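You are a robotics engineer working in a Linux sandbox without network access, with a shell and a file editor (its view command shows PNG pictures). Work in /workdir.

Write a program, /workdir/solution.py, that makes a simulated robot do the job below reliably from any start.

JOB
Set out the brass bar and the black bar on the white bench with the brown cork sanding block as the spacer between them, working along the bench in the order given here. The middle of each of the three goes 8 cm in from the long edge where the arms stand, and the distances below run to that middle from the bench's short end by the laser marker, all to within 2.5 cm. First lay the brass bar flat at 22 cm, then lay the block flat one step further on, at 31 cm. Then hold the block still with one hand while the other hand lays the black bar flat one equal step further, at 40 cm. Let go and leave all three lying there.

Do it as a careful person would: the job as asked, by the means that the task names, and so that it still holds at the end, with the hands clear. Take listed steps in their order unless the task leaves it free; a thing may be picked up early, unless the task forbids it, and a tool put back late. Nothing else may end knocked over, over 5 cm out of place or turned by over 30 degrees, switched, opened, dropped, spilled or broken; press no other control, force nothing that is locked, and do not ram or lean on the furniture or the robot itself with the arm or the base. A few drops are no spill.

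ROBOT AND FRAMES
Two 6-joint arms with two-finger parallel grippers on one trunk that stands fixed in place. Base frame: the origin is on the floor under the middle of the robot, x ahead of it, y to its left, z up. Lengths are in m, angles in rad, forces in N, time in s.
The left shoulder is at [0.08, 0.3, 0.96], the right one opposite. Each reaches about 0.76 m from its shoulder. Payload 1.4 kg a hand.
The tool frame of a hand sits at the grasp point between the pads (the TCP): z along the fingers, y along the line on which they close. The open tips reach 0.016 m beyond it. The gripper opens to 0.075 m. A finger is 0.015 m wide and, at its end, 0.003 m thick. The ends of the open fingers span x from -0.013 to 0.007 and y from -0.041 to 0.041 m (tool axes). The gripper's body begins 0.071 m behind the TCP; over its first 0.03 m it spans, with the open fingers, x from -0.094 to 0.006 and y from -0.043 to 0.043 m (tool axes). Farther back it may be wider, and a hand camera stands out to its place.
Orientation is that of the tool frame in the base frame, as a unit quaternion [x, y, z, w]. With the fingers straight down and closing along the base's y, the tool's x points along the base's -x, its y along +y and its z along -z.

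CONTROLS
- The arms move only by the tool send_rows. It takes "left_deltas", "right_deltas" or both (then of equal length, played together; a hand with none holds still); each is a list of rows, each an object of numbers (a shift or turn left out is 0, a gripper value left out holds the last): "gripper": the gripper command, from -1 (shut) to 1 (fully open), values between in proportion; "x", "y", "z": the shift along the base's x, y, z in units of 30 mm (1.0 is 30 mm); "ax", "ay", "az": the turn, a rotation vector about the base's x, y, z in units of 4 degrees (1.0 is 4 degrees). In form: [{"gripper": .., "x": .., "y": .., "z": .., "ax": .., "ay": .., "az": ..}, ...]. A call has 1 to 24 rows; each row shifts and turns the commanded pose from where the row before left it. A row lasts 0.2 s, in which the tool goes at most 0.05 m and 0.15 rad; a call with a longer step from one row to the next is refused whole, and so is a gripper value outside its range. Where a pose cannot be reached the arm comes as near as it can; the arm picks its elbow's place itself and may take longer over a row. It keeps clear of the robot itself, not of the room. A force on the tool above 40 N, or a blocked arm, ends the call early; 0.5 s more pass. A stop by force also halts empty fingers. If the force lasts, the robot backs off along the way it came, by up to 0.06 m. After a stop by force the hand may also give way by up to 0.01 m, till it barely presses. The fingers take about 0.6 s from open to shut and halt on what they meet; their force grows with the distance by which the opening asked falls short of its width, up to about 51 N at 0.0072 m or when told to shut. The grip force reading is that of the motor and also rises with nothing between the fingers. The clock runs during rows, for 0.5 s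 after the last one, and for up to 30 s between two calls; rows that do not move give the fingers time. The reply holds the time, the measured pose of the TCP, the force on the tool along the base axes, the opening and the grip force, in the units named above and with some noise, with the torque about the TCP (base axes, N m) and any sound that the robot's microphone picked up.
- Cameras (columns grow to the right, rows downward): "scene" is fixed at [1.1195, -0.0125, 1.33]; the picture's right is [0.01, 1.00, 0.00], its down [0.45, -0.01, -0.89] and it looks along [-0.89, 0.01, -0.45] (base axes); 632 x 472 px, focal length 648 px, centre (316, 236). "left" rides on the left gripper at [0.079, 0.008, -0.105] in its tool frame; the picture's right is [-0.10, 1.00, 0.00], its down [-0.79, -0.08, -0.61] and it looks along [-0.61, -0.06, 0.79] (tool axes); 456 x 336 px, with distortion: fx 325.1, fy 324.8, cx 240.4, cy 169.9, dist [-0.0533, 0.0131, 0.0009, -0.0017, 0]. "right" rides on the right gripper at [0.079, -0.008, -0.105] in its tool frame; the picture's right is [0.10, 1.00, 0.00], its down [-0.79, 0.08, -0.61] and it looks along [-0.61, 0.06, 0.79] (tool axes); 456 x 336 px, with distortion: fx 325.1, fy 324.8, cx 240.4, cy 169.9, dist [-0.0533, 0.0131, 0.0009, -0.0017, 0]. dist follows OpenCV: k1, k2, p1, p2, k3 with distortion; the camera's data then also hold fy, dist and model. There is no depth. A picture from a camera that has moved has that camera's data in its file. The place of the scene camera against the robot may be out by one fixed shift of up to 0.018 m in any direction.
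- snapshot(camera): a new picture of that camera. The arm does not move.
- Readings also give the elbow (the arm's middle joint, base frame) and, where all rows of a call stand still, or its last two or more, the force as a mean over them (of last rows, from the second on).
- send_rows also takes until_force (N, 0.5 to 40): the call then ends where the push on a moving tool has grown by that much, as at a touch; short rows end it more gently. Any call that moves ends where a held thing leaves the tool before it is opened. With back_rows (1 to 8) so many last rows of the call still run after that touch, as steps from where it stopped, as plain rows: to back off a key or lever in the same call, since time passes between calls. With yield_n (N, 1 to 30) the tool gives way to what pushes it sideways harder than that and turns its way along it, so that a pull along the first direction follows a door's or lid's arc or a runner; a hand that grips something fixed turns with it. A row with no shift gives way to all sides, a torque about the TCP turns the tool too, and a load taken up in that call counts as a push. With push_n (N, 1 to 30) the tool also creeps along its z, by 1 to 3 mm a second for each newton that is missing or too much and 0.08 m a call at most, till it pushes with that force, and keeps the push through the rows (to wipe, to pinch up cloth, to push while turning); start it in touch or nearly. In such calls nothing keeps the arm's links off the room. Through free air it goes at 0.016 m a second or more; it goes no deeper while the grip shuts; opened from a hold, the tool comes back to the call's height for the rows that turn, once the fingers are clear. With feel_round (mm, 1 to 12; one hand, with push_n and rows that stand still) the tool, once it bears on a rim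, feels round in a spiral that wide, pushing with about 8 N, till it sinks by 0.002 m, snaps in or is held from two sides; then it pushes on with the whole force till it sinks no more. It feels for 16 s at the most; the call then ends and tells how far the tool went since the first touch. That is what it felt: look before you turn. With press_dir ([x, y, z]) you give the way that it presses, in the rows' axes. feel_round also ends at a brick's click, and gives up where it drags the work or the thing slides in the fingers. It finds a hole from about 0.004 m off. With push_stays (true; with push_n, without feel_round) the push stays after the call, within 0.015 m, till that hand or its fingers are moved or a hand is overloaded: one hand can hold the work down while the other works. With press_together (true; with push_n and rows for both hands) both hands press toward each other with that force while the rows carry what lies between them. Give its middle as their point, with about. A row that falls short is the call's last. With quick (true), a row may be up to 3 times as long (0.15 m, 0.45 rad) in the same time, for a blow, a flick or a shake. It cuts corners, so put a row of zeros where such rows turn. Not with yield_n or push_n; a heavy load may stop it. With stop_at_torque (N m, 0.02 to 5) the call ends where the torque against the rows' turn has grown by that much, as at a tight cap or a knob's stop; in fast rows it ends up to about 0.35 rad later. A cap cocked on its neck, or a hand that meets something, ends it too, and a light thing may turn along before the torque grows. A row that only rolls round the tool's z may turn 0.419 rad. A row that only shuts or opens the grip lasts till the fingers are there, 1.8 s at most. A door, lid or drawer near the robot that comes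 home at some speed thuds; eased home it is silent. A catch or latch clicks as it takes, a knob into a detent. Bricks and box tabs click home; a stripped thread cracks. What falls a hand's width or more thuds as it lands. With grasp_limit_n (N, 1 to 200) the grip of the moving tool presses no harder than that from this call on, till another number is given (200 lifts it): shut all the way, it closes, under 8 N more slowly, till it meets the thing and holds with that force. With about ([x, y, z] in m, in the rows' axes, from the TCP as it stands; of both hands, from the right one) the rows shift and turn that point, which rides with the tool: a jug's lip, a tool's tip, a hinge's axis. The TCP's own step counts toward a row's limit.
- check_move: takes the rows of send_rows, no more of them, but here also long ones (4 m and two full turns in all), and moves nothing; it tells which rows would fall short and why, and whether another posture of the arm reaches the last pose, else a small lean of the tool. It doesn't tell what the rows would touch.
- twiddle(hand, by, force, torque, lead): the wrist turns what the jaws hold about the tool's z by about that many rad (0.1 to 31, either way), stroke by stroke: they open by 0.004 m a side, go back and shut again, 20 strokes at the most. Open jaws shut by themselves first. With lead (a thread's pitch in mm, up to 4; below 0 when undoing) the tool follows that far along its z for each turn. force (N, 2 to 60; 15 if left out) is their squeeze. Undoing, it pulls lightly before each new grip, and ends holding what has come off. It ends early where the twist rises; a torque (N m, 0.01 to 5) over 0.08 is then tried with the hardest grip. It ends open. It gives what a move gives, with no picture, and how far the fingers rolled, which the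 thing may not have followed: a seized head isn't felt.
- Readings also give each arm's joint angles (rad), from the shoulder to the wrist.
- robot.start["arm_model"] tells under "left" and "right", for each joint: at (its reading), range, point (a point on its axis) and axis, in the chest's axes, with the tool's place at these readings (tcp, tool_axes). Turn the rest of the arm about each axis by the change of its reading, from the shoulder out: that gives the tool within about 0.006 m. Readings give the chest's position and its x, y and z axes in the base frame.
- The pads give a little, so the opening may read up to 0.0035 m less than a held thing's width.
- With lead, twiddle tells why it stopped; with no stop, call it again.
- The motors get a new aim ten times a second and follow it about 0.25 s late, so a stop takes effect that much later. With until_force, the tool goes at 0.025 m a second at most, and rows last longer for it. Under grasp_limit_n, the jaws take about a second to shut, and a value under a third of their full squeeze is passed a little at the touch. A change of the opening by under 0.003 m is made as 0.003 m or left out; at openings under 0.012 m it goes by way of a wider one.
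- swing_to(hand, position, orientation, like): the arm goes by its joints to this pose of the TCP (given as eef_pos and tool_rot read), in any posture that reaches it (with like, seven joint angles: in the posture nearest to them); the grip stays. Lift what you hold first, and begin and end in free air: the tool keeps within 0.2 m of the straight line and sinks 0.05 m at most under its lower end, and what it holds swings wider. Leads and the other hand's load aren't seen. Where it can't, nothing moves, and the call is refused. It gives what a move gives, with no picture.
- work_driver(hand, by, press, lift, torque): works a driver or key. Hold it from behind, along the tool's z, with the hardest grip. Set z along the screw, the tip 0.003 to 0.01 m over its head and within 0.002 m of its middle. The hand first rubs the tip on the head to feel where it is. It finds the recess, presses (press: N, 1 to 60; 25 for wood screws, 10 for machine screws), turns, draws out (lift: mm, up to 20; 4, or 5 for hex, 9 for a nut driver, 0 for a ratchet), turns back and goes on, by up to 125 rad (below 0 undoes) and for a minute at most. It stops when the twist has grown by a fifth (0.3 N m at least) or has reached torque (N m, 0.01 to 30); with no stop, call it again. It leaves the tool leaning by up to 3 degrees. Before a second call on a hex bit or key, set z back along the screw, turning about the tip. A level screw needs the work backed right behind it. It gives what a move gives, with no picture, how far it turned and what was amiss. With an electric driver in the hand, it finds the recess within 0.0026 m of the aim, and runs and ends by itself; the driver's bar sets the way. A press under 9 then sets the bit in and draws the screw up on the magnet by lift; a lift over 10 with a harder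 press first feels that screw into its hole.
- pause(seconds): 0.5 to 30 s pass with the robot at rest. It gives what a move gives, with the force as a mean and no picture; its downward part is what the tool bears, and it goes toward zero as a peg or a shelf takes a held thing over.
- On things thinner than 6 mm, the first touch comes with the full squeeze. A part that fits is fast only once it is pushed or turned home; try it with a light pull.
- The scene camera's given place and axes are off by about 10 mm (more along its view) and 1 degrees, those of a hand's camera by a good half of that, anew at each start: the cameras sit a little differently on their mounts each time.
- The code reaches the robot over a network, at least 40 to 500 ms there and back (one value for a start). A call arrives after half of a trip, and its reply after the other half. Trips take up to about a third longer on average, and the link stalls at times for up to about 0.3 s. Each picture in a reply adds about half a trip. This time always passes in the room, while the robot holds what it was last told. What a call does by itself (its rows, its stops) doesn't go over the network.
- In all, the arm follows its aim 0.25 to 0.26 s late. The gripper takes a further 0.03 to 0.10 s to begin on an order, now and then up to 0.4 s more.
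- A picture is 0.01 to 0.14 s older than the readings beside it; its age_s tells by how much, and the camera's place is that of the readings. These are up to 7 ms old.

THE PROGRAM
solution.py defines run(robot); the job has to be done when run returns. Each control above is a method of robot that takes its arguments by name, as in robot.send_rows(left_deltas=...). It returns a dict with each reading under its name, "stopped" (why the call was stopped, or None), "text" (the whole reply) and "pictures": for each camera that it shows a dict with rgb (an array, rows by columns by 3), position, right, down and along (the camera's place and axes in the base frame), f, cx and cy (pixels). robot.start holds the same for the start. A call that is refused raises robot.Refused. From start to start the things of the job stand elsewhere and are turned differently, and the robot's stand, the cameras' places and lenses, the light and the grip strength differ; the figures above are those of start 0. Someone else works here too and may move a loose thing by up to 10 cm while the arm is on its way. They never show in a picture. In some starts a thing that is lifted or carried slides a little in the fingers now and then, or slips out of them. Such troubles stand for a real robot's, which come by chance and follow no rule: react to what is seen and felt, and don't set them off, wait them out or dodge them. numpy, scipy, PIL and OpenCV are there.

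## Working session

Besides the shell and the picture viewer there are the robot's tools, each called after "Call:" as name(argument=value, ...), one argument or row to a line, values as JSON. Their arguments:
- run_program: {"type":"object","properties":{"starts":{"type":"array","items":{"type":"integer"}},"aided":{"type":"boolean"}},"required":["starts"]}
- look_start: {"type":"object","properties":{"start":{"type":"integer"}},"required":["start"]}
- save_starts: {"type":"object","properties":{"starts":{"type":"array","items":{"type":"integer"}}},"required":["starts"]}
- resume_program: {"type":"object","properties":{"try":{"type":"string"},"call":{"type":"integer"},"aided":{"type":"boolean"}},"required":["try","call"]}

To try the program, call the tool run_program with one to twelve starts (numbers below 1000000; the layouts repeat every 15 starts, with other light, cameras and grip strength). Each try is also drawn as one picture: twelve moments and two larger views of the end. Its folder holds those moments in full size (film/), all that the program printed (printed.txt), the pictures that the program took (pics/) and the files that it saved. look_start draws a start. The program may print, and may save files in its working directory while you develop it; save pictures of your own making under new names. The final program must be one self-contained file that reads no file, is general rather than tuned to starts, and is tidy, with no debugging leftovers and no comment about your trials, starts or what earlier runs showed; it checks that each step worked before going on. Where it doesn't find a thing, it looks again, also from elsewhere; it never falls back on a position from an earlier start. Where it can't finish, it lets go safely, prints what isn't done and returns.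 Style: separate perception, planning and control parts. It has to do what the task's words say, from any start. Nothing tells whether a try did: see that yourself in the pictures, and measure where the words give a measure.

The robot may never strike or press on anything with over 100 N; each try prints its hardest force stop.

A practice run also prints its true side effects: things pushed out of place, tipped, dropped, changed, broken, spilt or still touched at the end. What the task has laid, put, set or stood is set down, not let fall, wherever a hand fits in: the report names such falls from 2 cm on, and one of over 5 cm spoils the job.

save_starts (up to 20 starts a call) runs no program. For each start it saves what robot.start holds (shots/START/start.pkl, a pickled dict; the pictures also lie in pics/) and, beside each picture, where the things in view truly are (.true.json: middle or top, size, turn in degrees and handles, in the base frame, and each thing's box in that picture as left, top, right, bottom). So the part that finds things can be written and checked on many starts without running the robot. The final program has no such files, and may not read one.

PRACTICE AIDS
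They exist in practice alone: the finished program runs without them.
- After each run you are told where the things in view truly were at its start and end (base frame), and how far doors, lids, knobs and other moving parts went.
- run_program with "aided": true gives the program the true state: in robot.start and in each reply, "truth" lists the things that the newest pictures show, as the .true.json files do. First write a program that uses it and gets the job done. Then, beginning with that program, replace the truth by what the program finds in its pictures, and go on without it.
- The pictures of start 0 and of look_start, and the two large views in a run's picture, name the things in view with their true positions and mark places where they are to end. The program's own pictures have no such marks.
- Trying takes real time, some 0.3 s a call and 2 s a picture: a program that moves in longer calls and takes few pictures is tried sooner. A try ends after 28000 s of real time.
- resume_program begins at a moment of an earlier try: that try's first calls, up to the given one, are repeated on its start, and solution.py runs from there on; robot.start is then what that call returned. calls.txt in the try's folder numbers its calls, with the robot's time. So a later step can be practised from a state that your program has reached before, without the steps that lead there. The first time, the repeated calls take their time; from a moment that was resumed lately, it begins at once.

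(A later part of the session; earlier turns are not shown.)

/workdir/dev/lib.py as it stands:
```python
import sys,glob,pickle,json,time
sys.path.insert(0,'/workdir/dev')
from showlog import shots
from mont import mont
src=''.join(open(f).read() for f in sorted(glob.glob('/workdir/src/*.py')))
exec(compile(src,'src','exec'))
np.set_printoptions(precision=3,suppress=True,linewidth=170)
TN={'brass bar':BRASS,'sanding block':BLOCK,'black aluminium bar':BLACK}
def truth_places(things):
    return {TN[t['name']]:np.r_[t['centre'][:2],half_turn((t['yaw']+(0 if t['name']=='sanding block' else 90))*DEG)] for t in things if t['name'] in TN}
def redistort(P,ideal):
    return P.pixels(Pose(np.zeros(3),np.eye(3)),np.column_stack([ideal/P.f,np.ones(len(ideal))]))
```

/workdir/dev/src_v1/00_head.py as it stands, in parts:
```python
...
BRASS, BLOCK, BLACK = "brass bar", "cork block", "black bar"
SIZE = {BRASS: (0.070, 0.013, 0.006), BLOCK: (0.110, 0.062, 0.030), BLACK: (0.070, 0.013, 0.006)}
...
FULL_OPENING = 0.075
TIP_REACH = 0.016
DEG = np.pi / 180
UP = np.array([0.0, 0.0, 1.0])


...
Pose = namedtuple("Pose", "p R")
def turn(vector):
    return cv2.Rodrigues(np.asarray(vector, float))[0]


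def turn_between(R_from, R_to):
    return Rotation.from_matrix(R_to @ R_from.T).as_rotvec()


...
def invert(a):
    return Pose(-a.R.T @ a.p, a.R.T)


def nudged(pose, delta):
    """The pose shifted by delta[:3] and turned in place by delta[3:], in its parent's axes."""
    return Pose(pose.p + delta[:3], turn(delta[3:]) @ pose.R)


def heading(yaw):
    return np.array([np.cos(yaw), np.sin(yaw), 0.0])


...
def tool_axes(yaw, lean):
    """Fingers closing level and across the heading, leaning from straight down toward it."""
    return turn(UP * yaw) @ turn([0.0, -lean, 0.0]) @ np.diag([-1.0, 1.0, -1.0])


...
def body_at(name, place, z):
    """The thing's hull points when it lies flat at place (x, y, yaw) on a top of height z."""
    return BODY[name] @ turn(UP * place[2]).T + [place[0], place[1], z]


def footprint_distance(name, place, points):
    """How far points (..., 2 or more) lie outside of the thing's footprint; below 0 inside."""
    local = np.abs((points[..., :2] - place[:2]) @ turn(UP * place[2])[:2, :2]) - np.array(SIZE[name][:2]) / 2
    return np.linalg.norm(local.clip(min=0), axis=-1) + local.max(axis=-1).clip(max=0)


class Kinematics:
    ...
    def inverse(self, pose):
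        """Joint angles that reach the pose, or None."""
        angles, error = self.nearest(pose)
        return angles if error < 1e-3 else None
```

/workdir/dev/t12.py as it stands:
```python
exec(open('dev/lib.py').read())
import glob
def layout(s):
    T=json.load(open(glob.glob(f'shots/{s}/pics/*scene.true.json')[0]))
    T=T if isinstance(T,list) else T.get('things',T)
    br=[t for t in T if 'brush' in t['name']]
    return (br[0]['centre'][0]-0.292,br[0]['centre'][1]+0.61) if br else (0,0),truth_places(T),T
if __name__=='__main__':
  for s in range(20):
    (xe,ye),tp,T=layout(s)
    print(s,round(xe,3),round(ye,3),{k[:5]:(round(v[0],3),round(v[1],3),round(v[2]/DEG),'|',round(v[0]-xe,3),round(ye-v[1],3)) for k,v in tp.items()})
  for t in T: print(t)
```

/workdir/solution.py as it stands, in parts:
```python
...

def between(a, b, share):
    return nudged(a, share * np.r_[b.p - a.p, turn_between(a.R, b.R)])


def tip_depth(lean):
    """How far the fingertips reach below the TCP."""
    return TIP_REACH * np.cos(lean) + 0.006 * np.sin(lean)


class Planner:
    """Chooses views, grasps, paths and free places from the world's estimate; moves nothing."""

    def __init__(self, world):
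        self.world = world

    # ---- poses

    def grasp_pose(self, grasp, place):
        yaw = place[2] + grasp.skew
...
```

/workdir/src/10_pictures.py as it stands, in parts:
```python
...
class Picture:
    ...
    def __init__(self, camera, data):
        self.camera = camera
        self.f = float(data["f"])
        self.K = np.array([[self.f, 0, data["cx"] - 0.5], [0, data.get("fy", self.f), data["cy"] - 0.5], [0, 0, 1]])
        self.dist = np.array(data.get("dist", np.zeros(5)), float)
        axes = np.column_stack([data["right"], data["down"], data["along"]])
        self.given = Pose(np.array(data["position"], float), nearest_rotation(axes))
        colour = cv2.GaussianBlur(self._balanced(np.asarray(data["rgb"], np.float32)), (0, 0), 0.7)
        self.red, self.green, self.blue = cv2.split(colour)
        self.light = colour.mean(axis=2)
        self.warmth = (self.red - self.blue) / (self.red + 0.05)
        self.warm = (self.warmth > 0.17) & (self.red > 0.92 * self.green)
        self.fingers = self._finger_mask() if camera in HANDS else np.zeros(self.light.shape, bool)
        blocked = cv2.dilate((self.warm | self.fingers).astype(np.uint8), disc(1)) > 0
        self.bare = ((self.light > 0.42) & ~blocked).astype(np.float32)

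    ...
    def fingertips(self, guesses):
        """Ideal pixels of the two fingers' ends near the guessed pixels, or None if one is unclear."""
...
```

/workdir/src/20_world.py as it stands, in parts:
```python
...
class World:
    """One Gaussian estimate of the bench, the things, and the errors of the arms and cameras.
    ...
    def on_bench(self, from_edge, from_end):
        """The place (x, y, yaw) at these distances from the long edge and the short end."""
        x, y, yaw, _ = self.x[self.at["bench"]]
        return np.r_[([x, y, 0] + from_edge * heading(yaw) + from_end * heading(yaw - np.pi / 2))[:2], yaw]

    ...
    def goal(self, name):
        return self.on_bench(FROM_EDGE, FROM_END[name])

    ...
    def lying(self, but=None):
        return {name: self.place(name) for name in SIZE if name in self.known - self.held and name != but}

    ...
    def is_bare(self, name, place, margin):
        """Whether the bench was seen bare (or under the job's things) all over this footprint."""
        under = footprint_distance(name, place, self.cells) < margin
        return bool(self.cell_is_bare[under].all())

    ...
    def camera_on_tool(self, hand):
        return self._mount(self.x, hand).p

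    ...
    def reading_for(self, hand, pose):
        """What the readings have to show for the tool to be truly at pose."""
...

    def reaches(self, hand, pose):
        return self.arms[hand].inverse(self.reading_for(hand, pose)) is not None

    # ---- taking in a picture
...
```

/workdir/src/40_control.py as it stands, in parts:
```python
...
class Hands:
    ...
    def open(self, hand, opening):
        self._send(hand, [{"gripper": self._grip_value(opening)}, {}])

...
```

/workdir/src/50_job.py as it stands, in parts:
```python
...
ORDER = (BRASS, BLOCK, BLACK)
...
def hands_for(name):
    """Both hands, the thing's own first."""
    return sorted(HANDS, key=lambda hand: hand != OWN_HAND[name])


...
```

View /workdir/dev/v.png

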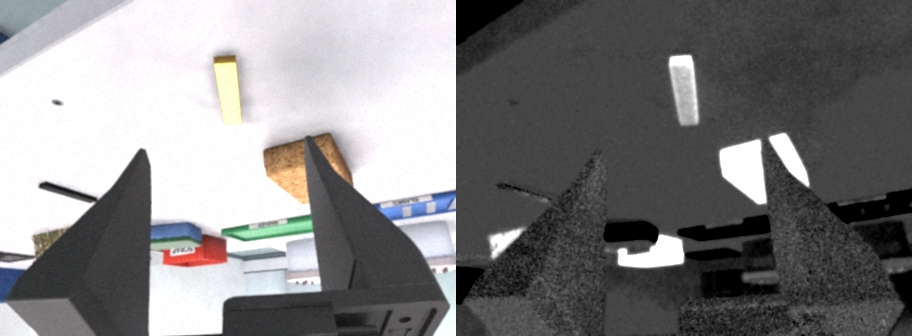

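```bash
cd /workdir && rm -rf dev/src_v2 && cp -r src dev/src_v2 && python3 - <<'E'
import re
def sub(path,old,new,count=1):
    s=open(path).read()
    assert s.count(old)>=1,(path,old)
    open(path,'w').write(s.replace(old,new) if count==0 else s.replace(old,new,count))

H='src/00_head.py'
sub(H,'''TIP_REACH = 0.016
''','''TIP_REACH = 0.016
ELBOW = 2
SAFE_BEND, LEAST_BEND = 0.9, 0.75
''')
sub(H,'''def heading(yaw):''','''def between(a, b, share):
    return nudged(a, share * np.r_[b.p - a.p, turn_between(a.R, b.R)])


def raised(pose, height):
    return Pose(pose.p + UP * height, pose.R)


def withdrawn(pose, height):
    """The tool's pose raised and drawn back along its heading, so that the arm needn't stretch for it."""
    return Pose(pose.p + height * (UP - 0.5 * np.cross(pose.R[:, 1], UP)), pose.R)


def placed(pose, points):
    return points @ pose.R.T + pose.p


def heading(yaw):''')

P='src/10_pictures.py'
sub(P,'''        self.warm = (self.warmth > 0.17) & (self.red > 0.92 * self.green)
''','''        paler_in_glare = np.interp(self.light, (0.72, 0.88), (0.17, 0.08))
        self.warm = (self.warmth > paler_in_glare) & (self.red > 0.92 * self.green)
''')

W='src/20_world.py'
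sub(W,'''    def reaches(self, hand, pose):
        return self.arms[hand].inverse(self.reading_for(hand, pose)) is not None
''','''    def bend(self, hand, pose):
        """How far the elbow is bent with the tool at pose; 0 where that is out of reach."""
        angles = self.arms[hand].inverse(self.reading_for(hand, pose))
        return 0.0 if angles is None else angles[ELBOW]

    def reaches(self, hand, pose):
        """Whether the pose is reached with a well bent elbow: a stretched arm strays from its readings."""
        return self.bend(hand, pose) >= SAFE_BEND
''')
E
cat > src/30_planning.py <<'E'


# ======================================================================== planning

Grasp = namedtuple("Grasp", "hand lean along height opening skew")
Grasp.__doc__ = """How a hand takes a thing: its lean, the TCP's offset along the thing and its height
over the thing's foot, the opening on the way in, and the hand's heading against the thing's."""

OWN_HAND = {BRASS: "left", BLOCK: "left", BLACK: "right"}
SIDE = {"left": 1.0, "right": -1.0}
CARRY_HEIGHT = 0.022
HIGH_CARRY = 0.043
TRAVEL_HEIGHT = 0.08
RELEASE_OPENING = {BRASS: 0.030, BLOCK: FULL_OPENING, BLACK: 0.028}
LEANS = {BRASS: range(10, 51, 5), BLOCK: range(10, 56, 5), BLACK: range(40, 51, 5)}
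BEST_LEAN = {BRASS: 30, BLOCK: 30, BLACK: 45}
OFFSETS = {BRASS: (-0.005, -0.016, -0.025, 0.012), BLOCK: (0.0, -0.015, -0.03, -0.042, 0.015),
           BLACK: (-0.012, -0.025, 0.0, 0.012)}
SWAY_BESIDE_HOLDER = 12 * DEG


def hand_points(opening, camera):
    """Points on the hand's outside, in its tool frame."""
    points = []
    for back in (0.0, 0.012, 0.022, 0.032, 0.045, 0.06, 0.075, 0.087):
        thick = min(0.003 + 0.42 * max(back - 0.012, 0.0), 0.033)
        points += itertools.product((0.007, -0.002 - 0.6 * back),
                                    (opening / 2, opening / 2 + thick, -opening / 2, -opening / 2 - thick),
                                    (TIP_REACH - back,))
    points += itertools.product(np.linspace(-0.094, 0.006, 6), np.linspace(-0.045, 0.045, 5), (-0.071, -0.086, -0.101))
    points += [(-0.044 + 0.034 * np.cos(a), 0.034 * np.sin(a), z)
               for a in np.arange(8) * np.pi / 4 for z in np.arange(-0.12, -0.25, -0.02)]
    points += [camera + corner for corner in itertools.product((-0.013, 0.013), repeat=3)]
    points += list(np.linspace(camera, (0.0, 0.0, -0.12), 5))
    return np.array(points, float)


def tip_depth(lean):
    """How far the fingertips reach below the TCP."""
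    return TIP_REACH * np.cos(lean) + 0.006 * np.sin(lean)


class Planner:
    """Chooses views, grasps, paths and free places from the world's estimate; moves nothing."""

    def __init__(self, world):
        self.world = world
        self.variations = itertools.cycle((0.0, -1.0, 1.0))
        self.variation = next(self.variations)

    def vary(self):
        """Take the next views and grasps from a little elsewhere, so that a failure isn't repeated."""
        self.variation = next(self.variations)

    # ---- poses

    def grasp_pose(self, grasp, place):
        yaw = place[2] + grasp.skew
        p = [place[0], place[1], self.world.z + grasp.height] + grasp.along * heading(place[2])
        return Pose(p, tool_axes(yaw, grasp.lean))

    def hover_pose(self, name, grasp, place):
        """Above the grasp, with the fingertips just clear of the thing's top."""
        tips = grasp.height - tip_depth(grasp.lean)
        return raised(self.grasp_pose(grasp, place), SIZE[name][2] - tips + (0.010 if name == BLOCK else 0.018))

    def view_pose(self, hand, name, place, lean):
        """A pose within reach from which the hand's camera sees the whole thing past the fingertips."""
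        aim = np.array([place[0], place[1], self.world.z + SIZE[name][2] / 2])
        aim -= (0.012 if name == BLOCK else 0.0) * heading(place[2])
        bearing = np.arctan2(*(aim - self.world.arms[hand].points[0])[1::-1])
        for yaw in (place[2], (place[2] + bearing) / 2, bearing):
            for tilt in np.arange(np.clip(lean, 20 * DEG, 42 * DEG) - 8 * DEG * abs(self.variation), 58 * DEG, 5 * DEG):
                R = tool_axes(yaw + 12 * DEG * self.variation, tilt)
                high_enough = (self.world.z + TRAVEL_HEIGHT - aim[2]) / np.cos(tilt)
                pose = Pose(aim - max(high_enough, 0.115 if name == BLOCK else 0.09) * R[:, 2], R)
                if self.world.reaches(hand, pose):
                    return pose
        return None

    def overview_pose(self, hand, from_edge, from_end, yaw=0.0, height=0.12):
        """A pose over this point of the bench, as upright as the arm can manage there."""
        x, y, bench_yaw = self.world.on_bench(from_edge, from_end)
        for lean in np.arange(0, 46, 5) * DEG:
            pose = Pose(np.array([x, y, self.world.z + height]), tool_axes(bench_yaw + yaw, lean))
            if self.world.reaches(hand, pose):
                return pose
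        return None

    def rest_pose(self, hand):
        shoulder = self.world.arms[hand].points[1]
        return Pose(np.array([shoulder[0] + 0.22, shoulder[1], self.world.z + 0.125]), tool_axes(0.0, 5 * DEG))

    def swayed(self, pose, hand):
        """The pose tipped about the fingertips toward the hand's own side, to make room for the other."""
        tips = pose.p + pose.R @ [0.003, 0.0, TIP_REACH]
        ahead = np.cross(pose.R[:, 1], UP)
        R = turn(-SIDE[hand] * SWAY_BESIDE_HOLDER * ahead)
        return Pose(tips + R @ (pose.p - tips) + UP * 0.002, R @ pose.R)

    # ---- clearances

    def hand_at(self, hand, pose, opening):
        return placed(pose, hand_points(opening, self.world.camera_on_tool(hand)))

    def clearance(self, points, things):
        """The least distance from points to the things (name -> place)."""
        gaps = [1.0]
        for name, place in things.items():
            beside, above = footprint_distance(name, place, points), points[..., 2] - self.world.z - SIZE[name][2]
            gaps.append((np.hypot(beside.clip(min=0), above.clip(min=0)) + np.maximum(beside, above).clip(max=0)).min())
        return min(gaps)

    def in_the_way(self, name, place):
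        """The things that lie where this one is to be laid, or too near for the fingers."""
        length, width, _ = SIZE[name]
        spread = np.linspace(-1, 1, 9)
        area = np.array([(u * (length / 2 + 0.012), v * (width / 2 + 0.024), 0.0) for u in spread for v in spread])
        area = area @ turn(UP * place[2]).T + [place[0], place[1], 0.0]
        return [other for other, at in self.world.lying(but=name).items()
                if footprint_distance(other, at, area).min() < 0]

    # ---- grasps

    def _grasp_options(self, name, hands):
        """(cost, grasp) for all ways to take the thing, the most natural ones cheapest."""
        block = name == BLOCK
        openings = (FULL_OPENING,) if block else (0.040, 0.028)
        skews = (0, 180, -8, 8) if block else (0, 180, -15, 15, -30, 30)
        for hand, lean, along, opening, skew in itertools.product(hands, LEANS[name], OFFSETS[name], openings, skews):
            cost = (20 * hands.index(hand) + abs(lean - BEST_LEAN[name] - 10 * self.variation) / 8
                    + 70 * abs(along - OFFSETS[name][0]) + (opening < 0.03) + (2 if skew == 180 else abs(skew) / 3))
            height = tip_depth(lean * DEG) + (0.0 if not block else 0.007 if lean <= 50 else 0.012)
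            yield cost, Grasp(hand, lean * DEG, along, height, opening, skew * DEG)

    def laying_pose(self, grasp, target):
        """Where the tool goes to lay what it holds, squared up in its fingers, at the target."""
        reversed_ = abs(grasp.skew) > np.pi / 2
        return self.grasp_pose(grasp._replace(skew=0.0, along=-grasp.along if reversed_ else grasp.along), target)

    def grasp(self, name, target, hands, place=None):
        """The best grasp that can take the thing from its place to the target, or None."""
        place = self.world.place(name) if place is None else place
        others = self.world.lying(but=name)
        best = None
        for cost, grasp in sorted(self._grasp_options(name, hands)):
            if best and cost >= best[0]:
                break
            if abs((place[2] + grasp.skew + np.pi) % (2 * np.pi) - np.pi) > 110 * DEG:
                continue
            pick, lay = self.grasp_pose(grasp, place), self.laying_pose(grasp, target)
            at_pick = self.hand_at(grasp.hand, pick, grasp.opening)
            at_lay = self.hand_at(grasp.hand, lay, RELEASE_OPENING[name])
            camera = placed(pick, self.world.camera_on_tool(grasp.hand))
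            room = min(self.clearance(np.vstack([at_pick, at_lay]), others), camera[2] - self.world.z - 0.013)
            cost += 600 * max(0.012 - room, 0.0)
            if room < 0.002 or best and cost >= best[0]:
                continue
            bend = np.inf
            for pose in (self.hover_pose(name, grasp, place), raised(lay, CARRY_HEIGHT), pick, lay):
                if bend >= LEAST_BEND:
                    bend = min(bend, self.world.bend(grasp.hand, pose))
            cost += 50 * max(SAFE_BEND + 0.05 - bend, 0.0)
            if bend >= LEAST_BEND and not (best and cost >= best[0]):
                best = cost, grasp
        return best and best[1]

    def holding_grasp(self):
        """The left hand's grip on the laid block: upright at its far end, to leave room beside it."""
        place = self.world.place(BLOCK)
        for along, lean in itertools.product((0.04, 0.025), np.arange(10, 41, 3) * DEG):
            grasp = Grasp("left", lean, along, tip_depth(lean) + 0.008, FULL_OPENING, 0.0)
            if self.world.reaches("left", self.hover_pose(BLOCK, grasp, place)):
                return grasp
        return None

    # ---- carrying

    def carry_path(self, name, grasp, pick, lay):
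        """Poses that take the held thing low over the bench, round the other things where possible."""
        others = self.world.lying(but=name)
        rest = Pose(np.array([0.0, 0.0, self.world.z + grasp.height]), tool_axes(0.0, grasp.lean))
        along = -grasp.along if abs(grasp.skew) < np.pi / 2 else grasp.along
        grid = np.array(list(itertools.product(np.linspace(-0.5, 0.5, 7), (-0.5, 0, 0.5), (0,)))) * SIZE[name]
        load = placed(invert(rest), grid + [along, 0.0, self.world.z])
        hand = np.vstack([hand_points(SIZE[name][1], self.world.camera_on_tool(grasp.hand)), load])
        low, high = np.minimum(pick.p, lay.p), np.maximum(pick.p, lay.p)
        vias = [None] + list(itertools.product(np.linspace(low[0] - 0.03, high[0], 6),
                                               np.linspace(low[1] - 0.03, high[1] + 0.03, 6)))
        options = []
        for height, via in itertools.product((CARRY_HEIGHT, HIGH_CARRY), vias):
            path = [raised(pick, height), raised(lay, height)]
            if via:
                path.insert(1, Pose(np.array([*via, path[0].p[2]]), between(pick, lay, 0.5).R))
            poses = [between(a, b, share) for a, b in zip(path, path[1:]) for share in np.linspace(0.1, 0.9, 9)]
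            room = self.clearance(np.array([placed(pose, hand) for pose in poses]), others)
            shadow = self.clearance(np.array([placed(pose, load) for pose in poses]) - UP * height, others)
            length = sum(np.linalg.norm(b.p - a.p) for a, b in zip(path, path[1:]))
            cost = length + 0.02 * bool(via) + 10 * height + 50 * max(0.012 - room, 0) + 8 * max(0.015 - shadow, 0)
            options.append((cost, path))
        options.sort(key=lambda option: option[0])
        for _, path in options:
            if all(self.world.bend(grasp.hand, pose) >= LEAST_BEND for pose in path):
                return path
        return [withdrawn(pick, HIGH_CARRY), withdrawn(lay, HIGH_CARRY)]

    def parking_places(self, name):
        """Free places for the thing, clear of the row that is to be laid, nearest first."""
        here, others = self.world.place(name), self.world.lying(but=name)
        goals = {thing: self.world.goal(thing) for thing in SIZE}
        places = []
        for from_edge, from_end in itertools.product(np.arange(0.08, 0.25, 0.015), np.arange(0.07, 0.62, 0.02)):
            place = self.world.on_bench(from_edge, from_end)
            foot = body_at(name, place, self.world.z)
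            room = min(self.clearance(foot, goals), self.clearance(foot, others))
            if room > 0.035 and self.world.is_bare(name, place, 0.02):
                places.append(place)
        return sorted(places, key=lambda place: np.linalg.norm(place[:2] - here[:2]))
E
cat > dev/t14.py <<'E'
import sys
__name__='x'
exec(open('dev/t12.py').read())
from scipy.spatial import cKDTree
L=pickle.load(open('runs/006_start1/log.pkl','rb'))
for s in range(15):
    (xe,ye),tp,T=layout(s)
    W=World(L[0][2]);W.x[:]=0;W.x[W.at['bench']]=[xe,ye,0,0.875];P=Planner(W)
    for n in tp: W.x[W.at[n]]=tp[n];W.known.add(n)
    out=[]
    for n in ORDER:
        t0=time.process_time()
        g=P.grasp(n,W.goal(n),hands_for(n) if n!=BLACK else ['right'])
        dt=time.process_time()-t0
        if g is None: out.append(n[:5]+' NONE');
        else:
            v=P.view_pose(g.hand,n,W.place(n),g.lean)
            path=P.carry_path(n,g,P.grasp_pose(g,W.place(n)),P.laying_pose(g,W.goal(n)))
            out.append('%s %s l%.0f a%.0f o%.0f s%.0f b%.2f v%s p%d/%.0f %.1fs'%(n[:5],g.hand[0],g.lean/DEG,g.along*1000,g.opening*1000,g.skew/DEG,W.bend(g.hand,P.hover_pose(n,g,W.place(n))),'-' if v is None else '%.0f'%(np.arccos(-v.R[2,2])/DEG),len(path),1000*(path[0].p[2]-0.875-g.height),dt))
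        W.x[W.at[n]]=W.goal(n)
    h=P.holding_grasp()
    hp=P.hand_at('left',P.grasp_pose(h,W.goal(BLOCK)),0.062)
    lay=P.swayed(P.laying_pose(g,W.goal(BLACK)),'right')
    gap=min(cKDTree(hp).query(P.hand_at('right',raised(lay,dz),0.028))[0].min() for dz in (0,0.01,0.02))
    print(s,' | '.join(out),'| hold l%.0f a%.0f gap %.0f'%(h.lean/DEG,h.along*1000,gap*1000))
E
export OMP_NUM_THREADS=1 OPENBLAS_NUM_THREADS=1; python3 dev/t14.py
```

```text
0 brass l l30 a-5 o40 s0 b1.56 v30 p3/22 0.0s | cork  l l35 a0 o75 s0 b0.99 v35 p3/22 0.0s | black r l45 a-12 o40 s0 b1.74 v42 p2/22 0.0s | hold l31 a40 gap 12
1 brass l l30 a-5 o40 s0 b1.34 v30 p3/22 0.0s | cork  l l35 a0 o75 s0 b1.07 v35 p3/22 0.0s | black r l45 a-12 o40 s0 b1.61 v42 p2/22 0.0s | hold l22 a40 gap 21
2 brass l l30 a-5 o40 s0 b1.55 v30 p2/22 0.0s | cork  l l35 a0 o75 s0 b1.10 v35 p3/22 0.0s | black r l45 a-12 o40 s0 b1.81 v42 p2/22 0.0s | hold l22 a40 gap 21
3 brass l l30 a-5 o40 s0 b1.49 v30 p3/22 0.0s | cork  l l35 a0 o75 s0 b1.06 v35 p3/22 0.0s | black r l45 a-12 o40 s0 b1.73 v42 p2/22 0.0s | hold l13 a40 gap 31
4 brass l l30 a-5 o40 s0 b1.52 v30 p3/22 0.0s | cork  l l30 a0 o75 s0 b1.04 v30 p3/22 0.0s | black r l45 a-12 o40 s0 b1.61 v42 p2/22 0.0s | hold l13 a40 gap 31
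5 brass l l30 a-5 o40 s0 b1.37 v30 p2/22 0.0s | cork  l l45 a0 o75 s0 b1.03 v42 p3/22 0.3s | black r l45 a-12 o40 s0 b1.67 v42 p2/22 0.0s | hold l31 a40 gap 12
6 brass l l30 a-5 o40 s0 b1.51 v30 p2/22 0.0s | cork  l l30 a0 o75 s0 b1.02 v30 p3/22 0.0s | black r l45 a-12 o40 s0 b1.98 v42 p2/22 0.0s | hold l10 a40 gap 35
7 brass l l30 a-5 o40 s0 b1.39 v30 p3/22 0.0s | cork  l l35 a0 o75 s0 b1.13 v35 p3/22 0.0s | black r l45 a-12 o40 s0 b1.95 v42 p2/22 0.0s | hold l22 a40 gap 21
8 brass l l30 a-5 o40 s0 b1.64 v30 p3/22 0.0s | cork  l l30 a0 o75 s0 b1.12 v30 p3/22 0.0s | black r l45 a-12 o40 s0 b1.99 v42 p2/22 0.0s | hold l22 a40 gap 21
9 brass l l30 a-5 o40 s0 b1.55 v30 p3/22 0.0s | cork  l l30 a0 o75 s0 b1.12 v30 p3/22 0.0s | black r l45 a-12 o40 s0 b1.81 v42 p2/22 0.0s | hold l10 a40 gap 35
10 brass l l30 a-5 o40 s0 b1.64 v30 p2/22 0.0s | cork  l l35 a0 o75 s0 b1.10 v35 p3/22 0.0s | black r l45 a-12 o40 s0 b1.82 v42 p2/22 0.0s | hold l13 a40 gap 31
11 brass l l30 a-5 o40 s0 b1.55 v30 p3/22 0.0s | cork  l l30 a0 o75 s0 b0.94 v30 p3/22 0.0s | black r l45 a-12 o40 s0 b1.90 v42 p2/22 0.0s | hold l25 a40 gap 17
12 brass l l30 a-5 o40 s0 b1.21 v30 p3/22 0.0s | cork  l l40 a0 o75 s0 b0.96 v40 p3/22 0.1s | black r l45 a-12 o40 s0 b1.54 v42 p2/22 0.0s | hold l25 a40 gap 17
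13 brass l l30 a-25 o40 s0 b2.15 v30 p2/43 0.0s | cork  l l30 a0 o75 s0 b1.71 v30 p2/22 0.0s | black r l45 a-12 o40 s0 b2.25 v42 p2/22 0.0s | hold l10 a40 gap 35
14 brass l l30 a-5 o40 s0 b1.23 v30 p2/22 0.0s | cork  l l45 a0 o75 s0 b1.04 v42 p2/22 0.2s | black r l45 a-12 o40 s0 b1.38 v42 p2/22 0.0s | hold l22 a40 gap 21
```

```bash
cd /workdir && export OMP_NUM_THREADS=1 OPENBLAS_NUM_THREADS=1; cat > dev/t15.py <<'E'
import sys
__name__='x'
exec(open('dev/t12.py').read())
from scipy.spatial import cKDTree
L=pickle.load(open('runs/006_start1/log.pkl','rb'))
for s in (0,1,3,6):
    (xe,ye),tp,T=layout(s)
    W=World(L[0][2]);W.x[:]=0;W.x[W.at['bench']]=[xe,ye,0,0.875];P=Planner(W)
    for n in tp: W.x[W.at[n]]=W.goal(n);W.known.add(n)
    h=P.holding_grasp()
    hp=P.hand_at('left',P.grasp_pose(h,W.goal(BLOCK)),0.062)
    for lean in (40,45,50):
      for along in (0,-0.012,-0.025):
        g=Grasp('right',lean*DEG,along,tip_depth(lean*DEG),0.04,0);row=[]
        for sw in (0,6,12,18,24):
            SWAY_BESIDE_HOLDER=sw*DEG
            lay=P.swayed(P.laying_pose(g,W.goal(BLACK)),'right')
            pts=np.vstack([P.hand_at('right',raised(lay,dz),0.028) for dz in (0,0.01,0.02)])
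            d,i=cKDTree(hp).query(pts);k=d.argmin()
            cam=placed(lay,W.camera_on_tool('right'))
            row.append('%d:%.0f(%d,%d) cam%.0f'%(sw,d[k]*1000,i[k],k%len(hp),1000*(cam[2]-0.875)))
        print(s,round(h.lean/DEG),lean,along,*row)
E
python3 dev/t15.py; ls runs/008_start0 runs/008_start0/pics | head -80
```

```text
0 31 40 0 0:3(51,37) cam47 6:5(51,37) cam46 12:6(59,45) cam44 18:14(59,45) cam42 24:22(59,37) cam40
0 31 40 -0.012 0:1(141,106) cam47 6:6(59,37) cam46 12:10(59,37) cam44 18:15(59,37) cam42 24:22(59,37) cam40
0 31 40 -0.025 0:11(141,53) cam47 6:15(141,53) cam46 12:20(59,37) cam44 18:24(59,37) cam42 24:28(59,29) cam40
0 31 45 0 0:3(126,91) cam35 6:3(59,37) cam34 12:5(59,45) cam33 18:13(59,45) cam31 24:21(59,37) cam29
0 31 45 -0.012 0:6(141,53) cam35 6:10(59,37) cam34 12:12(59,37) cam33 18:17(59,37) cam31 24:22(59,37) cam29
0 31 45 -0.025 0:13(141,91) cam35 6:20(141,53) cam34 12:24(59,37) cam33 18:26(59,37) cam31 24:29(59,29) cam29
0 31 50 0 0:4(141,53) cam23 6:2(59,37) cam22 12:7(59,37) cam21 18:13(59,37) cam20 24:20(59,37) cam18
0 31 50 -0.012 0:10(141,53) cam23 6:13(59,37) cam22 12:15(59,37) cam21 18:19(59,37) cam20 24:23(59,29) cam18
0 31 50 -0.025 0:18(141,91) cam23 6:24(141,91) cam22 12:27(59,37) cam21 18:28(59,29) cam20 24:31(59,29) cam18
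1 22 40 0 0:1(141,106) cam47 6:7(59,45) cam46 12:9(59,45) cam44 18:14(59,37) cam42 24:21(59,37) cam40
1 22 40 -0.012 0:4(141,91) cam47 6:15(141,91) cam46 12:17(59,37) cam44 18:21(59,37) cam42 24:25(59,37) cam40
1 22 40 -0.025 0:11(141,91) cam47 6:18(141,91) cam46 12:29(141,91) cam44 18:32(59,37) cam42 24:35(59,37) cam40
1 22 45 0 0:7(141,91) cam35 6:10(59,37) cam34 12:11(59,37) cam33 18:15(59,37) cam31 24:21(59,37) cam29
1 22 45 -0.012 0:7(141,91) cam35 6:16(141,91) cam34 12:21(59,37) cam33 18:23(59,37) cam31 24:28(59,37) cam29
1 22 45 -0.025 0:19(141,76) cam35 6:24(141,91) cam34 12:33(59,37) cam33 18:35(59,37) cam31 24:38(59,37) cam29
1 22 50 0 0:4(141,91) cam23 6:13(59,37) cam22 12:14(59,37) cam21 18:17(59,37) cam20 24:22(59,37) cam18
1 22 50 -0.012 0:16(141,91) cam23 6:21(141,91) cam22 12:24(59,37) cam21 18:26(59,37) cam20 24:30(59,37) cam18
1 22 50 -0.025 0:24(141,76) cam23 6:30(141,76) cam22 12:37(59,37) cam21 18:38(59,37) cam20 24:40(59,29) cam18
3 13 40 0 0:2(141,91) cam47 6:13(141,91) cam46 12:17(59,45) cam44 18:20(59,37) cam42 24:25(59,37) cam40
3 13 40 -0.012 0:11(141,76) cam47 6:18(141,91) cam46 12:28(59,37) cam44 18:30(59,37) cam42 24:33(59,37) cam40
3 13 40 -0.025 0:15(141,76) cam47 6:23(141,76) cam46 12:34(141,76) cam44 18:42(59,37) cam42 24:44(59,37) cam40
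3 13 45 0 0:10(141,91) cam35 6:16(141,91) cam34 12:21(59,37) cam33 18:23(59,37) cam31 24:27(59,37) cam29
3 13 45 -0.012 0:14(141,76) cam35 6:22(141,76) cam34 12:31(59,37) cam33 18:33(59,37) cam31 24:36(59,37) cam29
3 13 45 -0.025 0:24(141,76) cam35 6:29(141,76) cam34 12:39(141,76) cam33 18:45(59,37) cam31 24:47(59,37) cam29
3 13 50 0 0:14(141,76) cam23 6:22(141,91) cam22 12:24(59,37) cam21 18:26(59,37) cam20 24:29(59,37) cam18
3 13 50 -0.012 0:21(141,76) cam23 6:28(141,76) cam22 12:35(59,37) cam21 18:36(59,37) cam20 24:39(59,37) cam18
3 13 50 -0.025 0:33(141,76) cam23 6:37(141,76) cam22 12:46(141,76) cam21 18:48(59,37) cam20 24:50(51,29) cam18
6 10 40 0 0:6(141,91) cam47 6:14(141,91) cam46 12:21(59,45) cam44 18:23(59,37) cam42 24:27(59,37) cam40
6 10 40 -0.012 0:10(141,76) cam47 6:20(141,76) cam46 12:31(141,91) cam44 18:33(59,37) cam42 24:36(59,37) cam40
6 10 40 -0.025 0:18(141,76) cam47 6:25(141,76) cam46 12:36(141,76) cam44 18:45(59,37) cam42 24:47(59,37) cam40
6 10 45 0 0:11(141,76) cam35 6:19(141,91) cam34 12:24(59,37) cam33 18:26(59,37) cam31 24:30(59,37) cam29
6 10 45 -0.012 0:16(141,76) cam35 6:24(141,76) cam34 12:35(59,37) cam33 18:36(59,37) cam31 24:39(59,37) cam29
6 10 45 -0.025 0:28(141,76) cam35 6:32(141,76) cam34 12:42(141,76) cam33 18:48(59,37) cam31 24:50(59,37) cam29
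6 10 50 0 0:15(141,76) cam23 6:23(141,76) cam22 12:27(59,37) cam21 18:29(59,37) cam20 24:32(59,37) cam18
6 10 50 -0.012 0:25(141,76) cam23 6:31(141,76) cam22 12:38(51,29) cam21 18:40(59,37) cam20 24:42(51,29) cam18
6 10 50 -0.025 0:37(141,76) cam23 6:41(141,76) cam22 12:49(141,76) cam21 18:51(51,29) cam20 24:52(35,5) cam18
runs/008_start0:
calls.txt
film
film.png
log.pkl
pics
printed.txt
solution.py
trace.txt

runs/008_start0/pics:
000_left.json
000_left.png
000_right.json
000_right.png
000_scene.json
000_scene.png
006_left.json
006_left.png
008_left.json
008_left.png
010_left.json
010_left.png
013_left.json
013_left.png
015_left.json
015_left.png
019_right.json
019_right.png
021_right.json
021_right.png
024_scene.json
024_scene.png
026_left.json
026_left.png
027_scene.json
027_scene.png
029_left.json
029_left.png
053_left.json
053_left.png
055_scene.json
055_scene.png
057_left.json
057_left.png
058_scene.json
058_scene.png
060_left.json
060_left.png
082_left.json
082_left.png
084_left.json
084_left.png
087_scene.json
087_scene.png
089_right.json
089_right.png
090_scene.json
090_scene.png
092_right.json
092_right.png
105_left.json
105_left.png
108_left.json
108_left.png
122_scene.json
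122_scene.png
123_left.json
123_left.png
124_right.json
124_right.png
137_right.json
137_right.png
139_scene.json
139_scene.png
```

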